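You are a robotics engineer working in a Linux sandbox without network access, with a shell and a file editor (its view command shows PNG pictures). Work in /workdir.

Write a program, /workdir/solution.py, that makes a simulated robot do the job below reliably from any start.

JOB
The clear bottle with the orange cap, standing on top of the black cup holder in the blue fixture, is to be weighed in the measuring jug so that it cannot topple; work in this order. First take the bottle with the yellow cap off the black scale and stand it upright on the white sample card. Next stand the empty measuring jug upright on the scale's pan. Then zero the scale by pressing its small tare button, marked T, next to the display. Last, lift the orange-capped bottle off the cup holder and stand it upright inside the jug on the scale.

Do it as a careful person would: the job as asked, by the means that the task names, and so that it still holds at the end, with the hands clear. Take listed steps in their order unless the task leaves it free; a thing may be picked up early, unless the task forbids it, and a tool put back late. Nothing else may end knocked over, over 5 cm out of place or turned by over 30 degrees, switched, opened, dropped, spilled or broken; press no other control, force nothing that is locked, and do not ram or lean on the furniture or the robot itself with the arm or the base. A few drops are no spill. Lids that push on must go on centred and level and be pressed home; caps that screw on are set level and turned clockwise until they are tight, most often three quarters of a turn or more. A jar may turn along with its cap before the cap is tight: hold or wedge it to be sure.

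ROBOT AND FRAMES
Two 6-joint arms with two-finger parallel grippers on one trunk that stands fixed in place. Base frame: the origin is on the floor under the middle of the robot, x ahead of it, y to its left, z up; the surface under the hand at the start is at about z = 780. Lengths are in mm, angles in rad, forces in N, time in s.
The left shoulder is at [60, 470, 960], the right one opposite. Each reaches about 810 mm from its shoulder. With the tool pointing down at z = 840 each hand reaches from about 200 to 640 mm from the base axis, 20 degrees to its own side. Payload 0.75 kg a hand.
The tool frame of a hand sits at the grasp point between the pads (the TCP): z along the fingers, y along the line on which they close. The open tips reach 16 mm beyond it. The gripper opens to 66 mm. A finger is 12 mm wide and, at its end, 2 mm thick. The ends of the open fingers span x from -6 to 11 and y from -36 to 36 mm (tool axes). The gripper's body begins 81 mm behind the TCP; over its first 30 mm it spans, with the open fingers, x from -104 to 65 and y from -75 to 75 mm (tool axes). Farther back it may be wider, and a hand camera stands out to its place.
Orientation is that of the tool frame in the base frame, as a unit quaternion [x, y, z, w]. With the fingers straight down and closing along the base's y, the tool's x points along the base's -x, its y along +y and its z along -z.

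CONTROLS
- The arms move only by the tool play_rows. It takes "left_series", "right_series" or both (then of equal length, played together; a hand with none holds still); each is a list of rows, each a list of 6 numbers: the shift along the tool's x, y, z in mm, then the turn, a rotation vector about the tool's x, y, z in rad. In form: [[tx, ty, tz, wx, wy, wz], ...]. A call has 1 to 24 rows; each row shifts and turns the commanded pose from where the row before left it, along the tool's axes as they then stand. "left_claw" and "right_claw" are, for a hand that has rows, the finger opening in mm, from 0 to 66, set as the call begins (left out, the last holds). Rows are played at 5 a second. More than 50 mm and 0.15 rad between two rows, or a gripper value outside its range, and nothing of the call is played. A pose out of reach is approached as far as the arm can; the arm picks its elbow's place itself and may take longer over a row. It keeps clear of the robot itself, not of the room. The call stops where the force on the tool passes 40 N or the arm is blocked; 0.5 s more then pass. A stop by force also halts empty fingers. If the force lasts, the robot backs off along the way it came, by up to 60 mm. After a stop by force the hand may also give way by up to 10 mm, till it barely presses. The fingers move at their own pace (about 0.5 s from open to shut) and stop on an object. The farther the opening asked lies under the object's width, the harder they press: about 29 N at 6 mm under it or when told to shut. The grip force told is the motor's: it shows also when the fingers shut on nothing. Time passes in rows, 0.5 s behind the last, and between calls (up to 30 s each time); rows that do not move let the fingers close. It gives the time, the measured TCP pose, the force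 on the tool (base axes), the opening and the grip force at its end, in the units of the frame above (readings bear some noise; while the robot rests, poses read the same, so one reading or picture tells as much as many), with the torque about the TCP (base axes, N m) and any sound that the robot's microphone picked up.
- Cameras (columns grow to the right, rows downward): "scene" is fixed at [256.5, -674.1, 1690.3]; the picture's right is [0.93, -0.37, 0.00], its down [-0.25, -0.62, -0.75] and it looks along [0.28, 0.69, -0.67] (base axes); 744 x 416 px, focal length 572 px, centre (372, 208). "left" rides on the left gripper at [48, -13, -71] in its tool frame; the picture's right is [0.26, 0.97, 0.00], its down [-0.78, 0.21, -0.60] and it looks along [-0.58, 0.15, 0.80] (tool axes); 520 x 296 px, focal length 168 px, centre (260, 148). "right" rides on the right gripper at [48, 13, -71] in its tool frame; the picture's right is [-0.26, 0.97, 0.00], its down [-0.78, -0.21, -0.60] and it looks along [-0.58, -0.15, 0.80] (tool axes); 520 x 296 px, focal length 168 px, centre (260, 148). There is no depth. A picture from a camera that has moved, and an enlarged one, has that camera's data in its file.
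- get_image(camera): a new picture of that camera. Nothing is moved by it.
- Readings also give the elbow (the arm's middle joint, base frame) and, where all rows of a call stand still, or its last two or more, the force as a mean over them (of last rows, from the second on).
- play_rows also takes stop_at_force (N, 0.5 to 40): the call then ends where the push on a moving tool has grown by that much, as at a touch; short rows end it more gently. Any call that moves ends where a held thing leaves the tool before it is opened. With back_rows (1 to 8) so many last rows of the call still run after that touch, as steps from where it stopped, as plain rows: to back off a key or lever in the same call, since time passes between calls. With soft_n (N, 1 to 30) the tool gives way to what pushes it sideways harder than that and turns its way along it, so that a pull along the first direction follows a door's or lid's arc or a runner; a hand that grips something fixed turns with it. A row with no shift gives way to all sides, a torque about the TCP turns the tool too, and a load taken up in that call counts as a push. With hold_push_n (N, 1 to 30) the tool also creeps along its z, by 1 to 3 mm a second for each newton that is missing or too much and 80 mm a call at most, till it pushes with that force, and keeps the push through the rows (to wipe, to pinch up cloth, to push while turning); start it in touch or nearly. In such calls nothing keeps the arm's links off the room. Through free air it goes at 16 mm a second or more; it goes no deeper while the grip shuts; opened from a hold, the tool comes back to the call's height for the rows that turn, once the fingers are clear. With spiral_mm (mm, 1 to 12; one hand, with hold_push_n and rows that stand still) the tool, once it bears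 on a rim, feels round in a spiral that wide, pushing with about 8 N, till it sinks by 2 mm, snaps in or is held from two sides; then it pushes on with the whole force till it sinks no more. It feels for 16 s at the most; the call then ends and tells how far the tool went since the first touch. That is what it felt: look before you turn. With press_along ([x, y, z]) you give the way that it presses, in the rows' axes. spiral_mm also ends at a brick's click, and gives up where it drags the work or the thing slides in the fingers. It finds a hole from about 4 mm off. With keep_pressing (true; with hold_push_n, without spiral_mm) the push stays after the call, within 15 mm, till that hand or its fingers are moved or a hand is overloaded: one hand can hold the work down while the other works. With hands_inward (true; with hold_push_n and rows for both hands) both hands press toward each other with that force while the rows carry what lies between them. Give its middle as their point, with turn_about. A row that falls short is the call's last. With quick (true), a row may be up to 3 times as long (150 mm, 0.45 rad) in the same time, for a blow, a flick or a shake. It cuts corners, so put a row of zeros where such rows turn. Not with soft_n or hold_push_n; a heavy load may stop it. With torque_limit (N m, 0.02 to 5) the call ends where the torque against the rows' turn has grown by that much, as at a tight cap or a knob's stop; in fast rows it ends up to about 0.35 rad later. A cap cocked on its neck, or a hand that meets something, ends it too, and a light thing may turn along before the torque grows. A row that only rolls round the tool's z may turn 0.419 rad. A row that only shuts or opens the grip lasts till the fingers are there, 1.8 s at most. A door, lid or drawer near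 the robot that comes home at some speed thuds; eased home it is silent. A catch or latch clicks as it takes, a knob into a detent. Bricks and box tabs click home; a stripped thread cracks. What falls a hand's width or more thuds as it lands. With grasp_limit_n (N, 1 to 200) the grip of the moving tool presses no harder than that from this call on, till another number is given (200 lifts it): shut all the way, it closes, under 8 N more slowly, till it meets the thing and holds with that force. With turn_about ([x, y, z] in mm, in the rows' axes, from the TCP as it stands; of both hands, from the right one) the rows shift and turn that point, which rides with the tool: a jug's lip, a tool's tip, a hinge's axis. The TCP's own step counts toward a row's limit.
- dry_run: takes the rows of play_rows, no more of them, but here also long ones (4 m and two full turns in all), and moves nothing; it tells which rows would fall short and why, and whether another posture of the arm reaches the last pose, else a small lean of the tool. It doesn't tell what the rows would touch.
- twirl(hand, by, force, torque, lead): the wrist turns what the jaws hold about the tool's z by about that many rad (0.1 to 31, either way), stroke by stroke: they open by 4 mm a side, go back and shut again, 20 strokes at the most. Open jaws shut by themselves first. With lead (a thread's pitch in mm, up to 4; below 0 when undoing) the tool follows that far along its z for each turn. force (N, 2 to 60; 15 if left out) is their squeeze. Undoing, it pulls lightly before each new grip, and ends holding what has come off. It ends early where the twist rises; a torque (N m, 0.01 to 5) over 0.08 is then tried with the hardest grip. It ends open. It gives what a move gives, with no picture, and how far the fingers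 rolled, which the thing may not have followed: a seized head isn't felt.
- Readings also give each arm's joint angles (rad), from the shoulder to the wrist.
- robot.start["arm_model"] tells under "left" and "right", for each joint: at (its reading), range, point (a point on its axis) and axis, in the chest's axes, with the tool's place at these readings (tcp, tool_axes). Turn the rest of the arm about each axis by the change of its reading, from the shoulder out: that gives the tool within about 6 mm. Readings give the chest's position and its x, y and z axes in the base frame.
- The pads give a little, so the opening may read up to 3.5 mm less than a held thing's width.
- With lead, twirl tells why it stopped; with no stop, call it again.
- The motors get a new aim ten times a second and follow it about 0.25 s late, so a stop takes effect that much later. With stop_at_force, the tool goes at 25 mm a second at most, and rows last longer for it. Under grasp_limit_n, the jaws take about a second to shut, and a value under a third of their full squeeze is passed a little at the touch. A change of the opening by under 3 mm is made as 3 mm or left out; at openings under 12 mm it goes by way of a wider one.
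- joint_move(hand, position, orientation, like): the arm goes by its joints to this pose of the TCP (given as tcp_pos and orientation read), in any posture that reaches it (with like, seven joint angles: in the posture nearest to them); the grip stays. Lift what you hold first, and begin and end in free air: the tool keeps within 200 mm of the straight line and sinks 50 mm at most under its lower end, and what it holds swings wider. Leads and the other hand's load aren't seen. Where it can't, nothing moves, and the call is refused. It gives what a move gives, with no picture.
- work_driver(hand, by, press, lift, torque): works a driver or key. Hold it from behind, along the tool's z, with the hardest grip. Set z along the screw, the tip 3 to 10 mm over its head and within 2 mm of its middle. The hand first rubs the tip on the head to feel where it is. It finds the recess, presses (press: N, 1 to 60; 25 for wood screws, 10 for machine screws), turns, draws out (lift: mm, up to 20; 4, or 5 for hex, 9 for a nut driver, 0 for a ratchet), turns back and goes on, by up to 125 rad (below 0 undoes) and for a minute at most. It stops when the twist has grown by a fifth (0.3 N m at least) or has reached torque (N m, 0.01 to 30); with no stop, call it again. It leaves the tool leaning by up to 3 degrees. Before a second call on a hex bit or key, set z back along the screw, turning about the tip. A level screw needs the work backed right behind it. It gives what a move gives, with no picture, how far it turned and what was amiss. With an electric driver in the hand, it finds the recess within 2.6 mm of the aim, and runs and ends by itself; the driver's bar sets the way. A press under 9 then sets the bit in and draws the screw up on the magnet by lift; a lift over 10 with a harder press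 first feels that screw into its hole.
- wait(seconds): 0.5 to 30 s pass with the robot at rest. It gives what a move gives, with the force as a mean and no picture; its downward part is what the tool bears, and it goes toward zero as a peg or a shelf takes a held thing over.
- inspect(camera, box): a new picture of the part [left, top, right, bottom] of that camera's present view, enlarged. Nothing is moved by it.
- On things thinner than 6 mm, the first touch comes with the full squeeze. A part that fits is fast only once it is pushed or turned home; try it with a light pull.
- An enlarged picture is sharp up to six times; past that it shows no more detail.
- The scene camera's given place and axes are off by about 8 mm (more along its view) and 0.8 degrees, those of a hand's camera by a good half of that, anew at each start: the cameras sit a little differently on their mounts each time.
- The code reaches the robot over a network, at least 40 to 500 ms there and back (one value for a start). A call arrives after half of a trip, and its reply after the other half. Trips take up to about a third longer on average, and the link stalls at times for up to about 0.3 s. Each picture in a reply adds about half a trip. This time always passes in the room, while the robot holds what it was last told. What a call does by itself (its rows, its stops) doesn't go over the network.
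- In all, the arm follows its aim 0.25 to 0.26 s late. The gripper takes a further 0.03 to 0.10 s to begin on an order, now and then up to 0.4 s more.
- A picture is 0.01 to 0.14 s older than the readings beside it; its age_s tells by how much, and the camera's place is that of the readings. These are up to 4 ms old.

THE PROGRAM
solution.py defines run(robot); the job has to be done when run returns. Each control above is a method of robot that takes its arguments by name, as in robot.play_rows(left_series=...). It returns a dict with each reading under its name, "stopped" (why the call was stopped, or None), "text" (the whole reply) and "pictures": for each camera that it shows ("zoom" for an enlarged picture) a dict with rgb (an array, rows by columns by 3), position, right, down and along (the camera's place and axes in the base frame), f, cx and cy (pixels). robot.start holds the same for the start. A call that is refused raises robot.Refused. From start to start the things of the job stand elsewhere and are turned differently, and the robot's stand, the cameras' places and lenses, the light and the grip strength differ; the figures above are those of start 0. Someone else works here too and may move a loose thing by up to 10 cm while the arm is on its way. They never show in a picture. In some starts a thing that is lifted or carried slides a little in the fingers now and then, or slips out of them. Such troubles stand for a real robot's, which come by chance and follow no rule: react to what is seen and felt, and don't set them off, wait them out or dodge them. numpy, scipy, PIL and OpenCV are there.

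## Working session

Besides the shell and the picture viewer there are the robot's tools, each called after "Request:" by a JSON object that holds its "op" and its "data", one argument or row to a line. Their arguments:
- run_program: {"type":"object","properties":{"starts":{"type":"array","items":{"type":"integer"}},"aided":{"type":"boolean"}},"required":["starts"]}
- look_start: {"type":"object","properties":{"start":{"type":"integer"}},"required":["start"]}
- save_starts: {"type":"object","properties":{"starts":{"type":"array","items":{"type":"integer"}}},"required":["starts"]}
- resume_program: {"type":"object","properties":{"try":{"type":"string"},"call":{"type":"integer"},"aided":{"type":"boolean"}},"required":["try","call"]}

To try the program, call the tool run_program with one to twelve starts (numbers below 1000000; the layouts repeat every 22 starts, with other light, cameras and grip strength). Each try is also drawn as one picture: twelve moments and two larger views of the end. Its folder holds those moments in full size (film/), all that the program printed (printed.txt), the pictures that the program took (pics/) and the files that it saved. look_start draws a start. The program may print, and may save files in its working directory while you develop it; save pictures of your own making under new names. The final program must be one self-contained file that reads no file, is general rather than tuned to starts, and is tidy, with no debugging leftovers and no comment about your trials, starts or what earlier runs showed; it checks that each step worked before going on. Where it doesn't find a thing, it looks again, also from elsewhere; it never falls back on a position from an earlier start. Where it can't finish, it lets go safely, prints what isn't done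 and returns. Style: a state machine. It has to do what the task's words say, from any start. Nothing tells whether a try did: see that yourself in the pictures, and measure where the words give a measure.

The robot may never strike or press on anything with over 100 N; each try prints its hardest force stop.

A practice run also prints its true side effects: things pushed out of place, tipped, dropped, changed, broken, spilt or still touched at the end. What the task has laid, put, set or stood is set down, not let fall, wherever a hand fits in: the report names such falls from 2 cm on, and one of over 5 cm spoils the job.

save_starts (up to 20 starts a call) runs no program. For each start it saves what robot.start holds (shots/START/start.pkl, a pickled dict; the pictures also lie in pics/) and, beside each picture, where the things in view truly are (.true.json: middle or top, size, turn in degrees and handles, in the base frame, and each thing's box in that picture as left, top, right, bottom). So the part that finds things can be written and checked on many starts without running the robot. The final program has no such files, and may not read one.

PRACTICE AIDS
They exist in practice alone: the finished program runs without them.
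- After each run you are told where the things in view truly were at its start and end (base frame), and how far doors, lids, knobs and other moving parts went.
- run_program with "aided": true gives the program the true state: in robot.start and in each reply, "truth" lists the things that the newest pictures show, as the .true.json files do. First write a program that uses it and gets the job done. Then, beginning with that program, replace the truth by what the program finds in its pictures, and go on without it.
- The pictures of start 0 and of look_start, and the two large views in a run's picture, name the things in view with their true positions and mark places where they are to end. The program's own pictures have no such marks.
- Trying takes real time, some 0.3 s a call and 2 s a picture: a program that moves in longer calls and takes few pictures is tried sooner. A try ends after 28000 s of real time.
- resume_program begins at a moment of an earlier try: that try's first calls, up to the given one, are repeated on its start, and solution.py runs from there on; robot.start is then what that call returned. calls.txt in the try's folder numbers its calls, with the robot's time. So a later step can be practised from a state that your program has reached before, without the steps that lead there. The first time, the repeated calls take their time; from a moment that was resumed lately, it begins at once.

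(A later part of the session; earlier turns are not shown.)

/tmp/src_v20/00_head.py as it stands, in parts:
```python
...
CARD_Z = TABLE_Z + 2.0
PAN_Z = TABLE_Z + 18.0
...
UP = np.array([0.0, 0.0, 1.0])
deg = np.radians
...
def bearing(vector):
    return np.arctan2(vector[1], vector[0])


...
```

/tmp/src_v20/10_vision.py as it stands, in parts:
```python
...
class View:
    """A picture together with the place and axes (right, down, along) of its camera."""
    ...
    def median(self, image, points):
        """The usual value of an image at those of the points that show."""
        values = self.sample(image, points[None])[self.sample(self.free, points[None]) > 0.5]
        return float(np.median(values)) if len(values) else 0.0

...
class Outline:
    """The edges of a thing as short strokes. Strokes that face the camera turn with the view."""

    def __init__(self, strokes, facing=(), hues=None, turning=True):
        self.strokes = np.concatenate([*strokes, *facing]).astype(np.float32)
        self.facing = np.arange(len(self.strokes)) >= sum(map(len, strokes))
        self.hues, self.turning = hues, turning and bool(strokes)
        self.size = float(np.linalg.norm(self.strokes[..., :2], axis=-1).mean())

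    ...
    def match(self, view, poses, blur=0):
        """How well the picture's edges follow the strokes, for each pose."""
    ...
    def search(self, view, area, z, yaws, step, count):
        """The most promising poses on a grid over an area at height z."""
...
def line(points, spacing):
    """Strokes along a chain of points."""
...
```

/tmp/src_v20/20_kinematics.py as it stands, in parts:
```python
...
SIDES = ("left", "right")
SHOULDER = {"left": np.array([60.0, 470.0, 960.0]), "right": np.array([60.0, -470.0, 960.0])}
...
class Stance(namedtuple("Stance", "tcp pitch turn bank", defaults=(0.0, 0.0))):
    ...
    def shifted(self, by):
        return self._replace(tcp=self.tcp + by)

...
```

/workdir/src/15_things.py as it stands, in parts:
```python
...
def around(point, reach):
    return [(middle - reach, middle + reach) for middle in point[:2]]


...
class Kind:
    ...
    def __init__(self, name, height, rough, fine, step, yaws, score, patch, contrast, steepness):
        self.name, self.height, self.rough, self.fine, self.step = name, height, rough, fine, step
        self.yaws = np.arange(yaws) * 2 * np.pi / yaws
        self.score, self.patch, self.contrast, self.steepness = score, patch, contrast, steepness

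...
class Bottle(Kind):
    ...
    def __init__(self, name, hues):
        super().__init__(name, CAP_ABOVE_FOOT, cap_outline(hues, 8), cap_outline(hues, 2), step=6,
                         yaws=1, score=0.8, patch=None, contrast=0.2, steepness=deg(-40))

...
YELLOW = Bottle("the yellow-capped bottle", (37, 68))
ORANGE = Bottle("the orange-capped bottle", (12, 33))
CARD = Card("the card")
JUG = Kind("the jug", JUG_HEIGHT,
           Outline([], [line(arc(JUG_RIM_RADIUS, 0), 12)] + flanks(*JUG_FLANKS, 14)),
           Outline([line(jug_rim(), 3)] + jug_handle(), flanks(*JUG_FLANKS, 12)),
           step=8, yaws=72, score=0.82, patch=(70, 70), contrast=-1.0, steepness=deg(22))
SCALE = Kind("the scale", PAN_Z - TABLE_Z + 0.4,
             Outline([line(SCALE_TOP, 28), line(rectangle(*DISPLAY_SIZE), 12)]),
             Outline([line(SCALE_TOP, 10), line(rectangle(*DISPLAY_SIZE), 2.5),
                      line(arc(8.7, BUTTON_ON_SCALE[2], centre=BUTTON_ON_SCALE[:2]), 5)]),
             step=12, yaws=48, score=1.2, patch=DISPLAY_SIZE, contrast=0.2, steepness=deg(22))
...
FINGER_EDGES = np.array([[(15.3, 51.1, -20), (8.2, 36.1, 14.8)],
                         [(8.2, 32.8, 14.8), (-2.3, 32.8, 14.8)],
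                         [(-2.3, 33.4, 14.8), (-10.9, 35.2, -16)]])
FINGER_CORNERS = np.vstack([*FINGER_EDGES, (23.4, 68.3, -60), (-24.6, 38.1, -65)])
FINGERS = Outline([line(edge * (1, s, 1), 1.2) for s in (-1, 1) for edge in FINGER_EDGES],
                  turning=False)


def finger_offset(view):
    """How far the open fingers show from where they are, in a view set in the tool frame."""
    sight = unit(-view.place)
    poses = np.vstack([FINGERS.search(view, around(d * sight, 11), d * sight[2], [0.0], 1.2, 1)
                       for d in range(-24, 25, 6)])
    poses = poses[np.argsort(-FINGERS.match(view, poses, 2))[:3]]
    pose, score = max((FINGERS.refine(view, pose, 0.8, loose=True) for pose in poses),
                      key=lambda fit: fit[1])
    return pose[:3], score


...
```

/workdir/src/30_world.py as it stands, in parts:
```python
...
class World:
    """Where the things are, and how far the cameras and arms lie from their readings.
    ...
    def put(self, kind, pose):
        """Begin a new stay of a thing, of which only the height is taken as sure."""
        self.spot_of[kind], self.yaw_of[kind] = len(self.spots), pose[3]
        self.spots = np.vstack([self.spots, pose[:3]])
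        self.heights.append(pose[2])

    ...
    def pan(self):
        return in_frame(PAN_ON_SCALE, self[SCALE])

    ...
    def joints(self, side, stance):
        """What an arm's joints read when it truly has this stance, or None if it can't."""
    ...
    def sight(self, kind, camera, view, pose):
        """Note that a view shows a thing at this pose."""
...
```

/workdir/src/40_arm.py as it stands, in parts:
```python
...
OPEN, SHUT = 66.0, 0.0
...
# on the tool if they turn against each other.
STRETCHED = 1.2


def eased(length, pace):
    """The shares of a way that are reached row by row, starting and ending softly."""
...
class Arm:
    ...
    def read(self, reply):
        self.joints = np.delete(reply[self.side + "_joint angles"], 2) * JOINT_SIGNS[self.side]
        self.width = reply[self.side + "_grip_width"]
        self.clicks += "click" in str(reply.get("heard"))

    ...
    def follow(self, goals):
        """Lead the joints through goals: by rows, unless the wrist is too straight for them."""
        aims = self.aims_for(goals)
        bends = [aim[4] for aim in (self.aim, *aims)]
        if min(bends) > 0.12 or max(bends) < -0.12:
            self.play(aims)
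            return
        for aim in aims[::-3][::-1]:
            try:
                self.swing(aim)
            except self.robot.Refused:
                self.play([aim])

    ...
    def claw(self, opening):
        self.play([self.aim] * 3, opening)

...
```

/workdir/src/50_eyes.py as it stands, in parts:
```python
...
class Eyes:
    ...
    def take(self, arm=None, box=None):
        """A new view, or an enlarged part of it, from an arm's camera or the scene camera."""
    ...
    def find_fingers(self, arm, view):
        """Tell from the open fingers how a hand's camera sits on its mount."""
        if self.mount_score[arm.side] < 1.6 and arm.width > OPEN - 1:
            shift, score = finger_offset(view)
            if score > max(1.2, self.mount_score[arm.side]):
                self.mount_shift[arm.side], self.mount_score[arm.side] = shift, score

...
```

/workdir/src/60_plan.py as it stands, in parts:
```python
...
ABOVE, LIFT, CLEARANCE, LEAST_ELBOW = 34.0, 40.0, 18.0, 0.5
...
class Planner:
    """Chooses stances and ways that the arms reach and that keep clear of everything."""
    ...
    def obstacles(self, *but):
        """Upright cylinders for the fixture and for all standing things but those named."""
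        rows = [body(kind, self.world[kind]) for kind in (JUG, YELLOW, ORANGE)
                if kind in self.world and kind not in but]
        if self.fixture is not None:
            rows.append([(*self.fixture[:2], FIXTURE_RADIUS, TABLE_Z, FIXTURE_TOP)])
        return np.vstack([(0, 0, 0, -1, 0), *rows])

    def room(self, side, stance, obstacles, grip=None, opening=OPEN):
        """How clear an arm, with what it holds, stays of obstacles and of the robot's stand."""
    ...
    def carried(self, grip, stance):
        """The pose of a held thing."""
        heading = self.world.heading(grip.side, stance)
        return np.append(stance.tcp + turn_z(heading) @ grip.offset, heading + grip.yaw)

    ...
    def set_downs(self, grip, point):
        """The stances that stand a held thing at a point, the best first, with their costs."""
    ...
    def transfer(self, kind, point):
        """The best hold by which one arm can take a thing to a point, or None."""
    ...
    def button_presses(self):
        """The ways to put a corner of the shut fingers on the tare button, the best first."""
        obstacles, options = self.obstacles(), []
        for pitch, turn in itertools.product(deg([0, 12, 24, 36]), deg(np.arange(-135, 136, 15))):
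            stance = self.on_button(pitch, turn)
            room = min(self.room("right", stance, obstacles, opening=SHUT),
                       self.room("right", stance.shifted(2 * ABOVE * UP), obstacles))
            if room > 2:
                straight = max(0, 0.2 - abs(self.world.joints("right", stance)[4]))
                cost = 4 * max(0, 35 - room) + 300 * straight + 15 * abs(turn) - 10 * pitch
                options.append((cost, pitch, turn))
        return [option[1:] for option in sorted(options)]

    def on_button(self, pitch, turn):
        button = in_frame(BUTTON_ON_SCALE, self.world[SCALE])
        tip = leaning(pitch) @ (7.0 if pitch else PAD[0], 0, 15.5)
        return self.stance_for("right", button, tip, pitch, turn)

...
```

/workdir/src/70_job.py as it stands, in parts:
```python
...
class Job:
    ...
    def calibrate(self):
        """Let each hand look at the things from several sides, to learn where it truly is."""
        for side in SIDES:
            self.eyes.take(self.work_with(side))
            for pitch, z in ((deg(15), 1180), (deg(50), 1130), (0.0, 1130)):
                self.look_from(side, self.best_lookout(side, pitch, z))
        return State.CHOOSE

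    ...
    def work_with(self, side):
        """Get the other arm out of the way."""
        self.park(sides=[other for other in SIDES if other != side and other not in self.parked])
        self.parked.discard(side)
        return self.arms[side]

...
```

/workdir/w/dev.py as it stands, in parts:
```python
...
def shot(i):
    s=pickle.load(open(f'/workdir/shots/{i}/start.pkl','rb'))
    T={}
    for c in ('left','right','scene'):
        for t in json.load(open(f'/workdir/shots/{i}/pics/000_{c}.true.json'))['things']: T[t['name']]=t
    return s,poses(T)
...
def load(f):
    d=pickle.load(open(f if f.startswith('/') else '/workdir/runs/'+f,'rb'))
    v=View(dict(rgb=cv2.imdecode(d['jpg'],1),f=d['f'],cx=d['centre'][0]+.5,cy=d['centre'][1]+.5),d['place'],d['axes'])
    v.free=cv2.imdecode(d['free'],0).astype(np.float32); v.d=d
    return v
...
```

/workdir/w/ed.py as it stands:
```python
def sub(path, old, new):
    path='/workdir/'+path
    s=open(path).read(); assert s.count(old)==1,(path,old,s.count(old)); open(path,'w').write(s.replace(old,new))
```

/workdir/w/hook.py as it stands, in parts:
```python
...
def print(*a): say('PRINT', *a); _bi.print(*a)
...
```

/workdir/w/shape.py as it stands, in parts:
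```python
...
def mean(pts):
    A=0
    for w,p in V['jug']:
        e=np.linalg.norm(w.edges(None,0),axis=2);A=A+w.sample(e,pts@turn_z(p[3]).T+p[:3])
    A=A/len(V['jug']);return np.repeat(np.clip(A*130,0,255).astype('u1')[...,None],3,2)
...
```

```bash
cd /workdir && cp -r src /tmp/src_v21 && python3 - <<'E'
exec(open('/workdir/w/ed.py').read())
sub('src/15_things.py','''FINGERS = Outline([line(edge * (1, s, 1), 1.2) for s in (-1, 1) for edge in FINGER_EDGES],
                  turning=False)
''','''FINGERS = Outline([line(edge * (1, s, 1), 1.2) for s in (-1, 1) for edge in FINGER_EDGES])
''')
sub('src/15_things.py','''    poses = np.vstack([FINGERS.search(view, around(d * sight, 11), d * sight[2], [0.0], 1.2, 1)
                       for d in range(-24, 25, 6)])
    poses = poses[np.argsort(-FINGERS.match(view, poses, 2))[:3]]
''','''    poses = [FINGERS.search(view, around(d * sight, 11), d * sight[2], [0.0], 1.2, 1)[0]
             for d in range(-24, 25, 6)]
''')
sub('src/10_vision.py','def __init__(self, strokes, facing=(), hues=None, turning=True):','def __init__(self, strokes, facing=(), hues=None):')
sub('src/10_vision.py','self.hues, self.turning = hues, turning and bool(strokes)','self.hues, self.turning = hues, bool(strokes)')
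E
grep -n "turning" src/*.py | cut -c1-140
cat > w/t21.py <<'E'
exec(open('/workdir/w/dev.py').read())
from multiprocessing import Pool
import os,re
def job(d):
    out=[]
    try: G=pickle.load(open(d+'/world.pkl','rb'))[3]
    except Exception: return out
    L=open(d+'/log.txt').read()
    for h in SIDES:
        cams=[g[0] for g in G if g[0][0]==h]
        m=re.search(r'look '+h+r' c.*\n.*\n.*\n.*mount \[(.*?)\] (\S+)',L)
        if not cams or not m: continue
        old=np.array([float(x) for x in m[1].split()])
        pl,ax=cams[0][2]+old,cams[0][3]
        R=[]
        for f in sorted(glob.glob(d+f'/v*_{h}.pkl'))[:4]:
            w=load(os.path.abspath(f));v=View(dict(rgb=w.rgb,f=w.f,cx=260,cy=148),pl,ax)
            t=time.time();R.append(finger_offset(v))
        out.append((d[5:],h,old,float(m[2]),R,time.time()-t))
    return out
if __name__=='__main__':
    R=sum(Pool(2).map(job,sorted(glob.glob('runs/02[2-6]_start*'))),[])
    pickle.dump(R,open('w/t21.pkl','wb'))
    print(len(R),'t',np.mean([r[5] for r in R]),'first score',np.percentile([r[4][0][1] for r in R],[0,5,25,50]).round(2).tolist())
    for d,h,old,s,F,t in R:
        S=np.array([f[0] for f in F]);med=np.median(S,0)
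        if np.linalg.norm(S-med,axis=1).max()>2.5 or np.linalg.norm(old-med)>2.5: print(d,h,'old',old,s,'new',' '.join(f'{f[0]}{f[1]:.2f}' for f in F))
E
time python3 w/t21.py
```

```text
src/10_vision.py:86:        self.hues, self.turning = hues, bool(strokes)
src/10_vision.py:120:        if self.turning:
src/15_things.py:60:        poses = self.rough.search(view, area, z, self.yaws if self.rough.turning else [0.0],
src/15_things.py:63:        if self.fine.turning and not self.rough.turning:
src/20_kinematics.py:25:        turning = max(abs(a - b) for a, b in zip(self[1:], other[1:]))
src/20_kinematics.py:26:        return max(np.linalg.norm(other.tcp - self.tcp), 200 * turning)
src/40_arm.py:7:# How far the soft joints come to rest from their aim after turning backwards and forwards.
104 t 0.6187364321488601 first score [1.76, 1.95, 2.15, 2.31]
022_start155 left old [-5.3  3.2  3.9] 1.86 new [-4.7  1.4  4.4]2.49 [-4.6  1.5  4.6]2.12 [-4.6  1.4  4.5]1.94 [-2.2 -1.8 -2.6]1.65
022_start155 right old [4.6 2.2 1.4] 2.26 new [2.4 3.6 0.8]2.58 [2.5 3.7 0.6]2.52 [2.4 3.7 0.8]2.37 [2.5 3.7 0.5]2.48
022_start156 left old [ 3.  -4.7  5.2] 2.41 new [-0.3 -5.6  5.6]2.54 [-0.2 -5.7  5.4]2.12 [-0.3 -5.7  5.4]1.97 [-0.2 -5.6  5.5]2.28
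022_start157 right old [-2.7 -4.9  5.2] 1.89 new [-0.1 -1.3  5.9]2.26 [-0.1 -1.4  5.8]2.49 [-0.2 -1.4  5.9]2.30 [-0.1 -1.4  5.8]2.45
022_start158 left old [14.3 -2.2 -2.3] 2.16 new [12.5 -5.2 -3.4]2.24 [12.6 -5.2 -3. ]1.65 [12.5 -5.4 -2.9]1.66 [ 14.9  -8.7 -11.2]1.51
022_start158 right old [  3.6   1.4 -11.1] 1.76 new [  2.7   3.9 -10.6]2.03 [  2.6   3.9 -10.7]2.00 [  2.4   4.1 -10.1]2.13 [  2.6   3.9 -10.7]2.24
022_start159 left old [-3.8  1.5 -1.8] 1.99 new [-4.6  1.9 -2.1]2.16 [-4.7  1.9 -1.2]1.71 [-4.6  2.7 -6.3]1.64 [-4.5  2.  -1.5]1.67
022_start159 right old [-5.8  1.9  2.9] 1.63 new [-5.8  2.   4.5]1.79 [-5.9  2.2  3.8]1.67 [-0.9 -0.7 -9.2]1.62 [-5.7  2.1  3.5]1.94
022_start160 right old [ 0.4 -1.3  3.5] 2.05 new [-2.8 -0.   3.1]2.44 [-2.9 -0.   3. ]2.37 [-3.1  0.1  3.8]1.82 [-3.   0.   3.4]2.26
022_start161 left old [ 5.1  4.3 -5. ] 2.24 new [ 5.7  0.6 -5.7]2.18 [ 5.7  0.9 -5.1]1.66 [ 5.5  0.3 -4.9]1.69 [ 5.8  0.7 -5.5]1.55
022_start161 right old [ 7.6 -2.2  1.3] 2.07 new [6.3 0.9 0.6]2.08 [6.3 0.7 0.2]2.35 [6.1 1.  1. ]1.92 [6.3 0.8 0.3]2.30
022_start162 left old [ 0.  -0.8  0.3] 2.13 new [-3.1 -2.7 -0.1]2.28 [-3.  -2.8 -0.1]1.95 [-3.1 -2.8 -0.1]1.89 [-3.2 -2.6  0.3]1.78
022_start162 right old [-5.   1.9  7.7] 2.28 new [-6.7  2.5  7.1]2.28 [-6.9  2.8  7.9]2.21 [-7.1  2.7  8.4]2.10 [-2.2 -0.1 -4.9]1.83
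022_start163 right old [ 2.1 -2.3  4.4] 2.31 new [-0.1 -0.1  4.6]2.36 [-0.2 -0.1  4.8]2.40 [-0.4  0.1  5.6]2.14 [-0.2 -0.1  4.8]2.32
022_start166 right old [ 8.4 -3.3  5.6] 2.32 new [ 5.8 -2.3  5.6]2.43 [ 5.8 -2.2  5.6]2.30 [ 5.7 -2.1  6. ]1.90 [ 5.7 -2.2  5.7]2.27
023_start158 left old [11.7 -2.6 -3.5] 2.23 new [12.5 -4.5 -3.4]2.25 [12.6 -4.4 -3.3]1.64 [12.5 -4.6 -3. ]1.53 [ 14.9  -7.9 -11.2]1.45
023_start158 right old [ 3.5  3.7 -7.1] 1.92 new [  3.    3.4 -11. ]2.19 [  3.2   3.6 -11.6]1.98 [  3.    3.8 -10.7]2.00 [  3.2   3.7 -11.3]2.25
023_start167 right old [-2.4 -3.8 -4.2] 2.13 new [ 0.5 -1.8 -1.7]2.36 [ 0.5 -1.8 -1.7]2.16 [ 0.3 -1.8 -1.2]1.75 [ 0.4 -1.8 -1.6]2.31
023_start169 right old [ 5.5 -1.8  6.3] 2.02 new [ 4.4 -0.6  4.4]2.07 [ 4.6 -0.6  3.8]2.30 [ 4.3 -0.4  4.9]2.19 [ 4.5 -0.5  4.1]2.18
023_start170 left old [ 2.2  0.4 -5.6] 2.07 new [ 4.3 -2.1 -6.3]2.06 [ 4.3 -2.1 -6.3]1.90 [ 4.3 -2.2 -6.4]1.71 [ 4.4 -2.1 -6.2]1.55
023_start171 left old [-2.2 -1.4  0.3] 2.23 new [-3.8 -1.   2.1]2.38 [-3.8 -0.9  2.4]1.86 [-3.9 -1.   2.3]1.55 [-1.6 -3.9 -4.2]1.65
023_start171 right old [-6.4 -1.1  3.4] 2.05 new [-5.  -0.6  4.8]2.06 [-0.3 -3.  -8.4]1.82 [-5.2 -0.7  5. ]1.60 [-4.9 -0.4  4.4]2.15
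023_start172 left old [-1.7 -2.2 -2.7] 2.39 new [ 1.3 -2.2 -3. ]2.51 [ 1.3 -2.2 -3.1]1.84 [ 1.3 -2.3 -3.1]2.01 [ 1.3 -2.2 -3. ]2.10
024_start171 left old [-2.1 -1.5  0.2] 2.27 new [-3.9 -0.6  1.7]2.38 [-3.9 -0.5  1.9]1.89 [-4.1 -0.7  2.2]1.55 [-1.7 -3.6 -4.6]1.72
024_start171 right old [-8.  -0.8  3.1] 2.06 new [-4.8 -0.3  4.9]2.09 [-5.   0.   4.9]1.82 [-4.9 -0.1  5.3]1.49 [-4.8 -0.1  4.6]2.10
024_start173 left old [-5.8  0.8 -2.9] 2.0 new [-3.7 -0.5 -2.3]2.16 [-3.7 -0.7 -2.1]1.55 [-4.  -0.7 -1.4]1.30 [-3.6 -0.4 -1.9]1.40
024_start173 right old [-5.2  0.4 -1.1] 1.87 new [-3.3  2.3  0.1]1.86 [-3.8  2.9  1.2]1.78 [-3.7  2.7  0.8]1.85 [-3.3  2.4 -0.2]1.93
024_start174 left old [ 2.9 -3.8 -1.5] 2.24 new [-0.  -6.4 -3. ]2.50 [-0.1 -6.2 -2.8]2.16 [-0.1 -6.3 -2.5]2.02 [-0.1 -6.3 -2.6]2.37
024_start175 left old [ 0.6  4.  -6.1] 2.37 new [-2.2  1.7 -7.1]2.37 [-2.1  1.6 -7. ]2.33 [-2.2  1.6 -7. ]1.83 [-2.2  1.6 -7. ]1.94
024_start176 right old [ 3.6 -0.7 -7. ] 1.69 new [ 0.9 -0.5 -6.6]2.05 [ 0.7 -0.4 -6.7]1.73 [ 0.5 -0.3 -5.8]2.00 [ 0.9 -0.5 -6.8]2.13
024_start177 left old [ 1.3 -4.   0.3] 2.17 new [ 1.5 -5.9 -0.4]2.19 [ 1.4 -5.9  0.4]1.97 [ 1.  -5.  -4.1]1.62 [ 1.4 -5.9  0.5]1.62
024_start177 right old [ 2.  -2.6 -4.2] 2.13 new [-0.  -0.9 -3.9]2.27 [ 0.1 -0.8 -4.5]2.09 [-0.3 -0.7 -3.3]2.02 [ 0.1 -0.8 -4.6]2.23
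024_start178 left old [ 3.9  1.1 -4.7] 1.69 new [ 0.7 -2.1 -5.2]1.89 [ 0.8 -2.  -4.9]1.58 [ 0.8 -2.3 -5.2]1.68 [ 0.8 -1.9 -5. ]1.92
024_start178 right old [ 7.6 -2.2 -2.7] 2.52 new [ 5.9 -0.3 -2.2]2.55 [ 5.8 -0.3 -2.2]2.52 [ 5.7 -0.2 -1.9]2.16 [ 5.9 -0.4 -2.2]2.55
024_start179 left old [ 3.2  0.6 -3.4] 2.5 new [ 3.9 -1.1 -3.7]2.59 [ 3.1  0.1 -1.3]1.83 [ 3.8 -1.1 -3.5]2.04 [ 3.9 -1.1 -3.7]2.28
024_start179 right old [-7.  -4.4 -0.9] 2.36 new [-4.6 -2.2 -0.9]2.40 [-4.7 -2.2 -0.8]2.39 [-4.7 -2.  -0.7]2.36 [-4.6 -2.2 -0.8]2.53
024_start180 right old [-0.6  1.6 -3.2] 2.06 new [-3.1  2.6 -3.6]2.32 [-3.1  2.7 -3.8]1.96 [-3.4  2.9 -2.6]2.15 [-3.   2.7 -3.7]2.23
024_start181 left old [3.7 2.9 0.7] 2.05 new [0.5 1.  0.5]2.13 [0.4 1.1 1.6]1.81 [0.3 0.7 1.3]1.79 [ 2.5 -1.9 -5.3]1.69
024_start181 right old [-0.4 -2.8  0.5] 1.81 new [-1.6 -1.8  0.1]2.04 [  3.4  -4.3 -13.7]1.79 [-1.7 -1.7  0.5]1.84 [-1.6 -1.8  0.1]2.11
024_start183 left old [-4.7  4.5  0.4] 1.86 new [-2.3  0.  -5.4]2.08 [-2.3 -0.1 -5.2]1.79 [-2.5 -0.2 -4.8]1.76 [-2.5  0.2 -4.7]1.98
024_start183 right old [ 1.2 -2.3 -0.9] 2.05 new [-1.   0.6  0.2]2.36 [-0.9  0.6  0.2]2.21 [-1.2  0.7  0.9]2.08 [-0.9  0.7  0. ]2.25
025_start184 left old [-3.3  0.5  6.6] 2.01 new [-4.8 -2.3  6.5]2.43 [-4.8 -2.4  6.6]1.89 [-4.8 -2.4  6.5]1.77 [-2.4 -5.1 -0.7]1.59
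025_start185 left old [ 8.7 -5.6 -1.8] 2.37 new [ 5.  -4.7 -3.5]2.39 [ 5.  -4.7 -3.3]2.28 [ 5.1 -4.8 -3.5]1.94 [  7.5  -8.3 -11.4]1.91
025_start186 left old [2.5 1.5 4.9] 2.2 new [-0.1  0.2  5.8]2.21 [0.1 0.  5.2]1.62 [-0.2 -0.   6.5]1.64 [-0.1  0.2  6. ]1.50
025_start186 right old [-0.1 -0.1  5.4] 1.74 new [-3.6 -0.8  4.2]1.76 [-3.7 -0.5  4.6]1.78 [ 1.3 -3.4 -9.4]1.64 [-3.7 -0.6  4.3]1.97
025_start187 left old [-2.1 -0.8 -1.5] 1.7 new [-2.7 -3.9 -1.8]2.15 [-2.6 -4.  -1.6]1.79 [-2.7 -4.3 -1.4]1.70 [-2.6 -4.  -1.5]2.11
025_start187 right old [ 0.9 -4.2 -1.4] 1.88 new [-1.  -1.6 -1.6]2.16 [-1.1 -1.5 -1.6]1.83 [-1.5 -1.3 -0.5]1.69 [-1.  -1.5 -1.5]2.05
025_start188 left old [7.1 1.  0.3] 2.06 new [4.6 0.1 0.7]2.35 [4.6 0.1 0.7]2.08 [ 4.4 -0.1  1.3]1.61 [4.6 0.1 0.6]2.00
025_start189 left old [ 4.3 -1.2 -1.5] 2.47 new [ 0.3 -0.2 -2.1]2.51 [ 0.3 -0.3 -2.2]2.40 [ 0.3 -0.3 -2.2]2.00 [ 0.4 -0.3 -2.1]2.13
025_start189 right old [ 10.5  -1.9 -13.7] 1.8 new [ 4.5  1.1 -0.1]2.30 [ 4.6  1.2 -0.3]2.03 [4.3 1.4 0.7]2.01 [ 4.6  1.2 -0.2]2.18
025_start190 left old [-1.4 -3.2 -1.7] 2.24 new [-3.8 -4.4 -2. ]2.49 [-3.8 -4.5 -1.6]2.15 [-3.8 -4.5 -1.6]1.91 [-3.8 -4.5 -1.6]2.22
025_start191 left old [1.1 6.  0.3] 2.37 new [1.  6.7 0.2]2.47 [1.1 6.7 0.3]2.20 [1.  6.6 0.4]1.97 [ 3.   3.4 -5.7]1.76
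025_start191 right old [ 5.  -3.7 -0.9] 1.8 new [ 1.9 -3.1  0.7]1.94 [ 2.  -3.   0.2]2.04 [  6.7  -5.4 -13.7]1.62 [ 2.  -3.   0.4]2.08
025_start192 left old [ 1.9 -5.6 -4.3] 1.97 new [-1.5 -8.6 -4.8]2.07 [-1.5 -8.9 -4.6]1.98 [-1.5 -8.9 -4.6]1.66 [-1.4 -8.8 -4.4]1.67
025_start193 left old [-1.   3.5  2.6] 2.52 new [-1.6  1.4  1.2]2.56 [-1.6  1.4  1.2]2.16 [-1.6  1.4  1.2]1.66 [ 0.7 -1.8 -5.6]1.90
025_start193 right old [ 0.9  0.1 -2.8] 2.11 new [-0.9  2.1 -2.8]2.19 [-0.9  2.2 -2.9]1.80 [-0.9  2.  -2.7]1.58 [-0.7  2.1 -3.5]2.12
025_start195 right old [ 5.4  4.3 -7.6] 2.34 new [ 2.9  6.  -7.9]2.43 [ 3.   5.9 -8. ]2.23 [ 2.9  6.  -7.8]2.31 [ 2.9  5.9 -7.9]2.47
026_start169 right old [ 6.2 -2.7  3.6] 2.21 new [ 4.2 -1.   4.5]2.47 [ 4.3 -1.   4.1]2.31 [ 4.1 -0.9  4.9]2.19 [ 4.2 -1.   4.2]2.16
026_start170 right old [ 9.4  2.8 -1.7] 2.29 new [ 7.6  5.  -2.7]2.39 [ 7.7  5.2 -2.8]2.22 [ 7.4  5.3 -2. ]1.96 [ 7.6  5.1 -2.5]2.34
026_start178 left old [ 3.   1.1 -4.5] 1.75 new [ 0.7 -2.3 -5.4]1.89 [ 0.8 -2.2 -5.1]1.58 [ 0.8 -2.4 -5.3]1.68 [ 0.7 -2.1 -5. ]1.90
026_start189 left old [ 3.7 -1.4 -1.5] 2.4 new [ 0.8 -0.5 -1.3]2.52 [ 0.8 -0.5 -1.3]2.41 [ 0.7 -0.5 -1.2]1.82 [ 0.8 -0.5 -1.4]2.13
026_start189 right old [ 10.5  -2.1 -13.2] 1.87 new [4.7 0.6 0.2]2.31 [ 4.8  0.8 -0.1]2.06 [4.5 0.9 1. ]2.00 [4.7 0.7 0.2]2.18
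026_start196 left old [ 3.8 -1.8 -5.3] 1.9 new [ 0.4 -4.  -5.9]2.12 [ 0.3 -4.1 -5.3]1.80 [ 0.5 -4.3 -5.7]1.55 [ 0.5 -4.  -5.6]1.97
026_start196 right old [-0.7  0.9  0.3] 1.98 new [-1.3  2.1 -0.2]2.21 [-1.2  2.2 -0.5]2.18 [  3.4  -0.7 -12.6]1.70 [-1.2  2.3 -0.2]2.16
026_start197 left old [0.  0.9 3.4] 2.28 new [-0.8 -2.   2.1]2.53 [-0.9 -2.   2.7]2.18 [-0.8 -2.1  2.4]2.03 [-0.8 -2.1  2.3]1.99
026_start197 right old [ 2.3  0.4 -6.9] 2.24 new [ 0.3  2.5 -8.2]2.52 [ 0.3  2.5 -8.2]2.04 [ 0.2  2.6 -7.7]2.40 [ 0.4  2.5 -8.4]2.40
026_start198 left old [ 9.5 -5.2 -5.4] 2.07 new [ 7.6 -8.1 -5.7]2.41 [ 7.6 -8.2 -5.4]2.11 [ 7.5 -8.3 -5.1]1.84 [ 7.6 -8.2 -5.4]2.26
026_start199 left old [-4.   2.9 11.1] 2.58 new [-4.   3.4 11. ]2.58 [-3.9  3.3 10.8]2.05 [-4.   3.3 10.9]1.86 [-1.8  0.1  4. ]1.63
026_start199 right old [ 3.2  1.9 -3.5] 1.99 new [ 0.7  2.5 -4.1]2.38 [ 0.7  2.5 -4.3]2.26 [ 0.5  2.7 -3.5]2.25 [ 0.8  2.4 -4.4]2.33
real	2m16.492s
user	3m42.785s
sys	0m3.369s
```

```bash
cd /workdir && python3 - <<'E'
exec(open('/workdir/w/ed.py').read())
sub('src/50_eyes.py','self.mount_score[arm.side] < 1.6 and','self.mount_score[arm.side] < 2.0 and')
sub('src/70_job.py','''            self.eyes.take(self.work_with(side))
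''','''            arm = self.work_with(side)
            arm.claw(OPEN)
            self.eyes.take(arm)
''')
E
cat > w/t22.py <<'E'
exec(open('/workdir/w/dev.py').read())
for i in range(22):
    s,T=shot(i);W=World();P=Planner(W)
    for n,k in dict(yellow=YELLOW,orange=ORANGE,card=CARD,jug=JUG,scale=SCALE).items(): W.put(k,T[n])
    P.fixture=T['orange']
    W.put(YELLOW,np.r_[T['card'][:2],CARD_Z+YELLOW.height,0])
    pt=np.r_[W.pan()[:2],PAN_Z+JUG.height]
    g=P.transfer(JUG,pt)
    if g is None: W.put(JUG,np.r_[pt,bearing(SHOULDER['right']-pt)+deg(95)*1]);
    else: W.put(JUG,P.carried(g,P.set_downs(g,pt)[0][1]))
    out=[]
    for b in P.button_presses()[:3]:
        st=P.on_button(*b)
        q=[W.joints('right',st.shifted(z*UP)) for z in (26,-16)]
        out.append(f'p{np.degrees(b[0]):.0f} t{np.degrees(b[1]):.0f} room{P.room("right",st,P.obstacles(),opening=0):.0f} q5 {q[0][4]:.2f}..{q[1][4] if q[1] is not None else 9:.2f}')
    print(i,W[SCALE][:2].round(),' | '.join(out))
E
python3 w/t22.py
```

```text
0 [294.  43.] p36 t0 room31 q5 0.19..0.07 | p24 t15 room15 q5 0.57..0.47 | p36 t30 room31 q5 0.50..0.43
1 [294. -79.] p36 t0 room31 q5 0.01..-0.14 | p36 t30 room31 q5 0.43..0.40 | p24 t30 room18 q5 0.51..0.40
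2 [ 294. -193.] p36 t30 room31 q5 0.44..0.44 | p36 t0 room22 q5 -0.09..-0.30 | p36 t45 room31 q5 0.62..0.57
3 [ 294. -160.] p36 t0 room27 q5 -0.07..-0.26 | p36 t30 room31 q5 0.43..0.42 | p24 t30 room14 q5 0.45..9.00
4 [294. -74.] p36 t0 room31 q5 0.02..-0.13 | p36 t30 room31 q5 0.43..0.40 | p24 t30 room18 q5 0.51..0.40
5 [ 294. -185.] p36 t30 room31 q5 0.44..0.44 | p36 t0 room23 q5 -0.08..-0.29 | p36 t45 room31 q5 0.62..0.57
6 [294.  42.] p36 t0 room31 q5 0.18..0.07 | p36 t30 room31 q5 0.49..0.43 | p24 t15 room12 q5 0.57..0.46
7 [ 233. -130.] p36 t30 room11 q5 0.43..0.43 | p24 t30 room12 q5 0.44..9.00 | p36 t45 room21 q5 0.62..0.57
8 [ 294. -118.] p36 t0 room31 q5 -0.03..-0.20 | p36 t30 room31 q5 0.43..0.41 | p24 t30 room16 q5 0.47..0.36
9 [294.  68.] p36 t0 room31 q5 0.23..0.12 | p24 t15 room15 q5 0.62..0.52 | p36 t30 room31 q5 0.52..0.46
10 [ 294. -271.] p36 t30 room31 q5 0.47..0.48 | p36 t45 room31 q5 0.64..0.58 | p36 t60 room31 q5 0.79..0.70
11 [294. -74.] p36 t0 room31 q5 0.02..-0.13 | p36 t30 room31 q5 0.43..0.40 | p24 t30 room18 q5 0.51..0.40
12 [ 294. -153.] p36 t0 room28 q5 -0.06..-0.25 | p36 t30 room31 q5 0.43..0.42 | p36 t45 room31 q5 0.62..0.56
13 [294. -17.] p36 t0 room31 q5 0.09..-0.04 | p36 t30 room31 q5 0.45..0.40 | p24 t15 room13 q5 0.47..0.36
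14 [294. -81.] p36 t0 room31 q5 0.01..-0.14 | p36 t30 room31 q5 0.43..0.40 | p24 t30 room18 q5 0.50..0.39
15 [294. -96.] p36 t0 room31 q5 -0.01..-0.17 | p36 t30 room31 q5 0.43..0.40 | p24 t30 room18 q5 0.49..0.38
16 [294.  70.] p36 t0 room31 q5 0.23..0.13 | p24 t15 room15 q5 0.62..0.52 | p36 t30 room31 q5 0.53..0.46
17 [ 294. -312.] p36 t30 room31 q5 0.48..0.50 | p36 t45 room31 q5 0.65..0.59 | p36 t60 room31 q5 0.79..0.70
18 [ 294. -202.] p36 t30 room31 q5 0.44..0.45 | p36 t0 room21 q5 -0.09..-0.31 | p36 t45 room31 q5 0.62..0.57
19 [ 294. -244.] p36 t30 room31 q5 0.45..0.47 | p36 t45 room31 q5 0.63..0.58 | p36 t0 room15 q5 -0.11..-0.36
20 [ 207. -180.] p24 t-60 room3 q5 0.69..0.56
21 [294. -23.] p36 t0 room31 q5 0.08..-0.05 | p36 t30 room31 q5 0.45..0.40 | p24 t15 room13 q5 0.46..0.35
```

```bash
cd /workdir && cat runs/026_start189/printed.txt | cut -c1-300 | head -20; grep -il "tare" runs/026_start189/* 2>/dev/null; for r in 024_start175 024_start177 024_start180 025_start190 026_start197 026_start167 026_start189; do echo $r $(( ${r##*start} % 22 )) $(awk '/^== tare/{f=1} f&&/touch/{print; exit}' runs/$r/log.txt | cut -c1-90); done
```

```text
The job is done.
runs/026_start189/log.txt
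runs/026_start189/solution.py
024_start175 21 touch r [289.0, -85.0, 814.0] p36 t0 miss [-0.3 1.1 3.2] w 0.0 c 136 F 15
024_start177 1 touch r [288.0, -134.0, 814.0] p36 t0 miss [0.3 1.5 2.9] w 0.0 c 153 F 13
024_start180 4 touch r [299.0, -130.0, 815.0] p36 t30 miss [ 1.3 -0.6 1.6] w 0.0 c 150 F 12
025_start190 14 touch r [294.0, -136.0, 811.0] p36 t0 miss [1.4 1.1 4. ] w 0.0 c 147 F 11
026_start197 21 touch r [288.0, -86.0, 814.0] p36 t0 miss [-0.4 1.6 2.7] w 0.0 c 144 F 14
026_start167 13 touch r [294.0, -73.0, 813.0] p36 t0 miss [1.9 3.3 2.7] w 0.0 c 142 F 14
026_start189 13 touch r [296.0, -69.0, 811.0] p36 t0 miss [ 2.6 4.5 11.4] w 0.0 c 145 F 18
```

```bash
cd /workdir && python3 - <<'E'
s=open('w/t22.py').read()
s=s[:s.index("    for b in P.button_presses")]+'''    ob=P.obstacles()
    for b in [(24,0),(36,0),(48,0),(36,30),(48,30),(36,45),(36,-30)]:
        st=P.on_button(*deg(b));q=W.joints('right',st)
        out.append(f'{max(P.room("right",st,ob,opening=0),-99):4.0f}{max(P.room("right",st.shifted(68*UP),ob),-99):4.0f} {q[4] if q is not None else 9:5.2f}')
    print(f'{i:2d}',' |'.join(out))
'''
open('w/t23.py','w').write(s)
E
echo "   p24t0          p36t0          p48t0          p36t30         p48t30         p36t45        p36t-30"; python3 w/t23.py
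```

```text
   p24t0          p36t0          p48t0          p36t30         p48t30         p36t45        p36t-30
 0    8  31  0.47 |  31  34  0.12 |  19  36 -0.24 |  31  14  0.46 |  43  18  0.51 |  21   1  0.67 |  11  45  0.46
 1    5  37  0.26 |  31  38 -0.08 |  19  40 -0.47 |  31  20  0.40 | -99  24  9.00 |  31   9  0.59 |   5  45  0.40
 2    2  38  0.14 |  22  45 -0.22 |  15  44 -0.65 |  31  29  0.43 | -99  30  9.00 |  31  17  0.58 |  -1  45  0.43
 3    3  38  0.17 |  27  43 -0.19 |  19  44 -0.60 |  31  26  0.42 | -99  28  9.00 |  31  15  0.58 |   1  45  0.42
 4    5  36  0.27 |  31  38 -0.08 |  19  40 -0.46 |  31  19  0.40 | -99  24  9.00 |  30   9  0.59 |   6  45  0.40
 5    2  38  0.15 |  23  45 -0.21 |  16  44 -0.64 |  31  28  0.43 | -99  30  9.00 |  31  17  0.58 |  -0  45  0.43
 6    7  31  0.46 |  31  34  0.11 |  19  36 -0.25 |  31  14  0.45 |  43  18  0.51 |  21   1  0.67 |  11  45  0.45
 7    3  33  0.15 |  -3  33 -0.21 | -24  33 -0.63 |  11  17  0.42 | -99  22  9.00 |  21   5  0.58 |  -3  33  0.42
 8    4  38  0.22 |  31  40 -0.14 |  19  42 -0.53 |  31  22  0.41 | -99  26  9.00 |  31  12  0.58 |   3  45  0.41
 9    8  30  0.52 |  31  33  0.16 |  19  35 -0.19 |  31  13  0.48 |  43  17  0.50 |  19  -1  0.70 |  12  45  0.48
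10    0  39  0.09 |  11  45 -0.29 | -99  15  9.00 |  31  35  0.46 | -99  37  9.00 |  31  26  0.60 |  -3  39  0.46
11    5  36  0.27 |  31  38 -0.08 |  19  40 -0.46 |  31  19  0.40 | -99  24  9.00 |  30   9  0.59 |   6  45  0.40
12    3  38  0.18 |  28  42 -0.18 |  19  44 -0.59 |  31  25  0.42 | -99  28  9.00 |  31  14  0.58 |   1  43  0.42
13    6  33  0.36 |  31  36  0.01 |  19  38 -0.36 |  31  17  0.42 |  39  21  0.55 |  25   4  0.62 |   8  45  0.42
14    5  37  0.26 |  31  39 -0.09 |  19  40 -0.47 |  31  20  0.40 | -99  24  9.00 |  31   9  0.59 |   5  45  0.40
15    4  37  0.24 |  31  39 -0.11 |  19  41 -0.49 |  31  21  0.40 | -99  25  9.00 |  31  10  0.59 |   4  45  0.40
16    8  30  0.52 |  31  33  0.17 |  19  35 -0.19 |  31  13  0.48 |  42  17  0.50 |  19  -1  0.70 |  12  45  0.48
17    0  39  0.07 |   5  31 -0.31 | -99 -99  9.00 |  31  39  0.48 | -99  38  9.00 |  31  31  0.61 |  -3  35  0.48
18    2  39  0.13 |  21  45 -0.23 |  14  44 -0.67 |  31  29  0.43 | -99  31  9.00 |  31  18  0.58 |  -1  45  0.43
19    1  39  0.10 |  15  45 -0.27 |   7  31 -0.73 |  31  33  0.45 | -99  34  9.00 |  31  23  0.59 |  -3  42  0.45
20    0  33  0.09 |  -3  33 -0.28 | -99  18  9.00 |  -3  18  0.46 | -99  22  9.00 |  -3   6  0.60 |  -5  33  0.46
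21    6  34  0.35 |  31  36  0.00 |  19  38 -0.37 |  31  17  0.41 |  38  21  0.55 |  26   5  0.61 |   8  45  0.41
```

```bash
cd /workdir && python3 - <<'E'
exec(open('/workdir/w/ed.py').read())
sub('src/60_plan.py','''        obstacles, options = self.obstacles(), []
        for pitch, turn in itertools.product(deg([0, 12, 24, 36]), deg(np.arange(-135, 136, 15))):
''','''        obstacles, options = self.obstacles(), []
        pitches, turns = deg([0, 12, 24, 30, 36, 42]), deg(np.arange(-135, 136, 15))
        for pitch, turn in itertools.product(pitches, turns):
''')
sub('src/60_plan.py','300 * straight + 15 * abs(turn) - 10 * pitch','1500 * straight + 15 * abs(turn) - 10 * pitch')
E
python3 w/t22.py
```

```text
0 [294.  43.] p30 t15 room22 q5 0.42..9.00 | p30 t0 room19 q5 0.36..0.25 | p30 t-15 room16 q5 0.42..9.00
1 [294. -79.] p42 t0 room28 q5 -0.17..-0.33 | p42 t30 room33 q5 0.47..0.49 | p36 t30 room31 q5 0.43..0.40
2 [ 294. -193.] p36 t30 room31 q5 0.44..0.44 | p42 t30 room28 q5 0.53..9.00 | p36 t0 room22 q5 -0.09..-0.30
3 [ 294. -160.] p42 t30 room28 q5 0.51..9.00 | p36 t30 room31 q5 0.43..0.42 | p42 t0 room23 q5 -0.26..-0.46
4 [294. -74.] p42 t0 room28 q5 -0.17..-0.32 | p42 t30 room34 q5 0.47..0.49 | p36 t30 room31 q5 0.43..0.40
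5 [ 294. -185.] p42 t30 room28 q5 0.52..9.00 | p36 t30 room31 q5 0.44..0.44 | p36 t0 room23 q5 -0.08..-0.29
6 [294.  42.] p30 t15 room22 q5 0.42..9.00 | p30 t0 room19 q5 0.36..0.25 | p30 t-15 room16 q5 0.42..9.00
7 [ 233. -130.] p42 t30 room11 q5 0.52..9.00 | p36 t30 room11 q5 0.43..0.43 | p30 t30 room12 q5 0.41..9.00
8 [ 294. -118.] p42 t0 room28 q5 -0.22..-0.39 | p42 t30 room29 q5 0.49..0.52 | p36 t30 room31 q5 0.43..0.41
9 [294.  68.] p30 t15 room22 q5 0.46..0.37 | p30 t0 room19 q5 0.41..0.30 | p36 t0 room31 q5 0.23..0.12
10 [ 294. -271.] p36 t30 room31 q5 0.47..0.48 | p42 t30 room28 q5 0.57..9.00 | p42 t45 room28 q5 0.72..9.00
11 [294. -74.] p42 t0 room28 q5 -0.17..-0.32 | p42 t30 room34 q5 0.47..0.49 | p36 t30 room31 q5 0.43..0.40
12 [ 294. -153.] p42 t30 room28 q5 0.50..9.00 | p42 t0 room24 q5 -0.25..-0.45 | p36 t30 room31 q5 0.43..0.42
13 [294. -17.] p42 t0 room28 q5 -0.09..-0.22 | p42 t30 room39 q5 0.46..0.46 | p36 t30 room31 q5 0.45..0.40
14 [294. -81.] p42 t0 room28 q5 -0.17..-0.33 | p42 t30 room33 q5 0.47..0.49 | p36 t30 room31 q5 0.43..0.40
15 [294. -96.] p42 t0 room28 q5 -0.19..-0.36 | p42 t30 room32 q5 0.48..0.50 | p36 t30 room31 q5 0.43..0.40
16 [294.  70.] p30 t15 room22 q5 0.47..0.37 | p36 t0 room31 q5 0.23..0.13 | p30 t0 room19 q5 0.41..0.31
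17 [ 294. -312.] p36 t30 room31 q5 0.48..0.50 | p36 t45 room31 q5 0.65..0.59 | p42 t45 room28 q5 0.74..9.00
18 [ 294. -202.] p36 t30 room31 q5 0.44..0.45 | p42 t30 room28 q5 0.53..9.00 | p36 t0 room21 q5 -0.09..-0.31
19 [ 294. -244.] p36 t30 room31 q5 0.45..0.47 | p42 t30 room28 q5 0.55..9.00 | p42 t45 room28 q5 0.71..0.69
20 [ 207. -180.] p24 t-60 room3 q5 0.69..0.56
21 [294. -23.] p42 t0 room28 q5 -0.10..-0.23 | p42 t30 room39 q5 0.46..0.46 | p36 t30 room31 q5 0.45..0.40
```

```bash
cd /workdir && python3 - <<'E'
exec(open('/workdir/w/ed.py').read())
s=open('src/60_plan.py').read()
a=s.index('        obstacles, options = self.obstacles(), []\n        pitches')
b=s.index('    def on_button')
s=s[:a]+'''        obstacles, options = self.obstacles(), []
        pitches, turns = deg([0, 12, 24, 30, 36]), deg(np.arange(-135, 136, 15))
        for pitch, turn in itertools.product(pitches, turns):
            stance = self.on_button(pitch, turn)
            room = min(self.room("right", stance, obstacles, opening=SHUT),
                       self.room("right", stance.shifted(2 * ABOVE * UP), obstacles))
            stroke = [self.world.joints("right", stance.shifted(z * UP)) for z in (10, -14)]
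            if room > 2 and all(joints is not None for joints in stroke):
                straight = min(abs(joints[4]) for joints in stroke) < STRAIGHT + 0.02
                cost = 4 * max(0, 30 - room) + 70 * straight + 15 * abs(turn) - 10 * pitch
                options.append((cost, pitch, turn))
        return [option[1:] for option in sorted(options)]

'''+s[b:]
open('src/60_plan.py','w').write(s)
sub('src/40_arm.py','''STRETCHED = 1.2
''','''STRETCHED = 1.2
# With the wrist straighter than this, rows may send the forearm rolling.
STRAIGHT = 0.12
''')
sub('src/40_arm.py','if min(bends) > 0.12 or max(bends) < -0.12:','if min(bends) > STRAIGHT or max(bends) < -STRAIGHT:')
E
sed -i 's/for z in (26,-16)/for z in (10,-14)/; s/room{P.room("right",st,P.obstacles(),opening=0):.0f}/room{P.room("right",st,P.obstacles(),opening=0):.0f}\/{P.room("right",st.shifted(68*UP),P.obstacles()):.0f}/; s/\[:3\]:$/[:2]:/' w/t22.py; python3 w/t22.py
```

```text
0 [294.  43.] p30 t0 room19/33 q5 0.32..0.26 | p30 t-30 room15/45 q5 0.53..0.48
1 [294. -79.] p36 t30 room31/20 q5 0.41..0.40 | p30 t30 room24/17 q5 0.41..0.36
2 [ 294. -193.] p36 t30 room31/29 q5 0.43..0.44 | p36 t0 room22/45 q5 -0.17..-0.29
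3 [ 294. -160.] p36 t0 room27/43 q5 -0.14..-0.25 | p36 t30 room31/26 q5 0.42..0.42
4 [294. -74.] p36 t30 room31/19 q5 0.41..0.40 | p30 t30 room24/17 q5 0.41..0.37
5 [ 294. -185.] p36 t30 room31/28 q5 0.43..0.43 | p36 t0 room23/45 q5 -0.16..-0.28
6 [294.  42.] p30 t0 room19/33 q5 0.32..0.25 | p30 t-30 room15/45 q5 0.53..0.48
7 [ 233. -130.] p36 t30 room11/17 q5 0.42..0.43 | p36 t45 room21/5 q5 0.59..0.57
8 [ 294. -118.] p36 t30 room31/22 q5 0.41..0.41 | p24 t30 room16/17 q5 0.43..0.36
9 [294.  68.] p30 t15 room22/22 q5 0.43..0.37 | p30 t0 room19/33 q5 0.37..0.31
10 [ 294. -271.] p36 t30 room31/35 q5 0.46..0.48 | p36 t45 room31/26 q5 0.61..0.58
11 [294. -74.] p36 t30 room31/19 q5 0.41..0.40 | p30 t30 room24/17 q5 0.41..0.37
12 [ 294. -153.] p36 t30 room31/25 q5 0.42..0.42 | p36 t45 room31/14 q5 0.59..0.57
13 [294. -17.] p30 t0 room18/35 q5 0.22..0.15 | p36 t30 room31/17 q5 0.43..0.40
14 [294. -81.] p36 t30 room31/20 q5 0.41..0.40 | p30 t30 room24/17 q5 0.41..0.36
15 [294. -96.] p36 t30 room31/21 q5 0.41..0.40 | p30 t30 room23/18 q5 0.40..0.36
16 [294.  70.] p30 t15 room22/21 q5 0.43..0.38 | p30 t0 room19/33 q5 0.37..0.31
17 [ 294. -312.] p36 t30 room31/39 q5 0.48..0.50 | p36 t45 room31/31 q5 0.62..0.59
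18 [ 294. -202.] p36 t30 room31/29 q5 0.43..0.44 | p36 t0 room21/45 q5 -0.18..-0.30
19 [ 294. -244.] p36 t30 room31/33 q5 0.45..0.47 | p36 t45 room31/23 q5 0.60..0.58
20 [ 207. -180.] p24 t-60 room3/33 q5 0.64..0.56
21 [294. -23.] p36 t30 room31/17 q5 0.42..0.40 | p36 t0 room31/36 q5 0.03..-0.04
```

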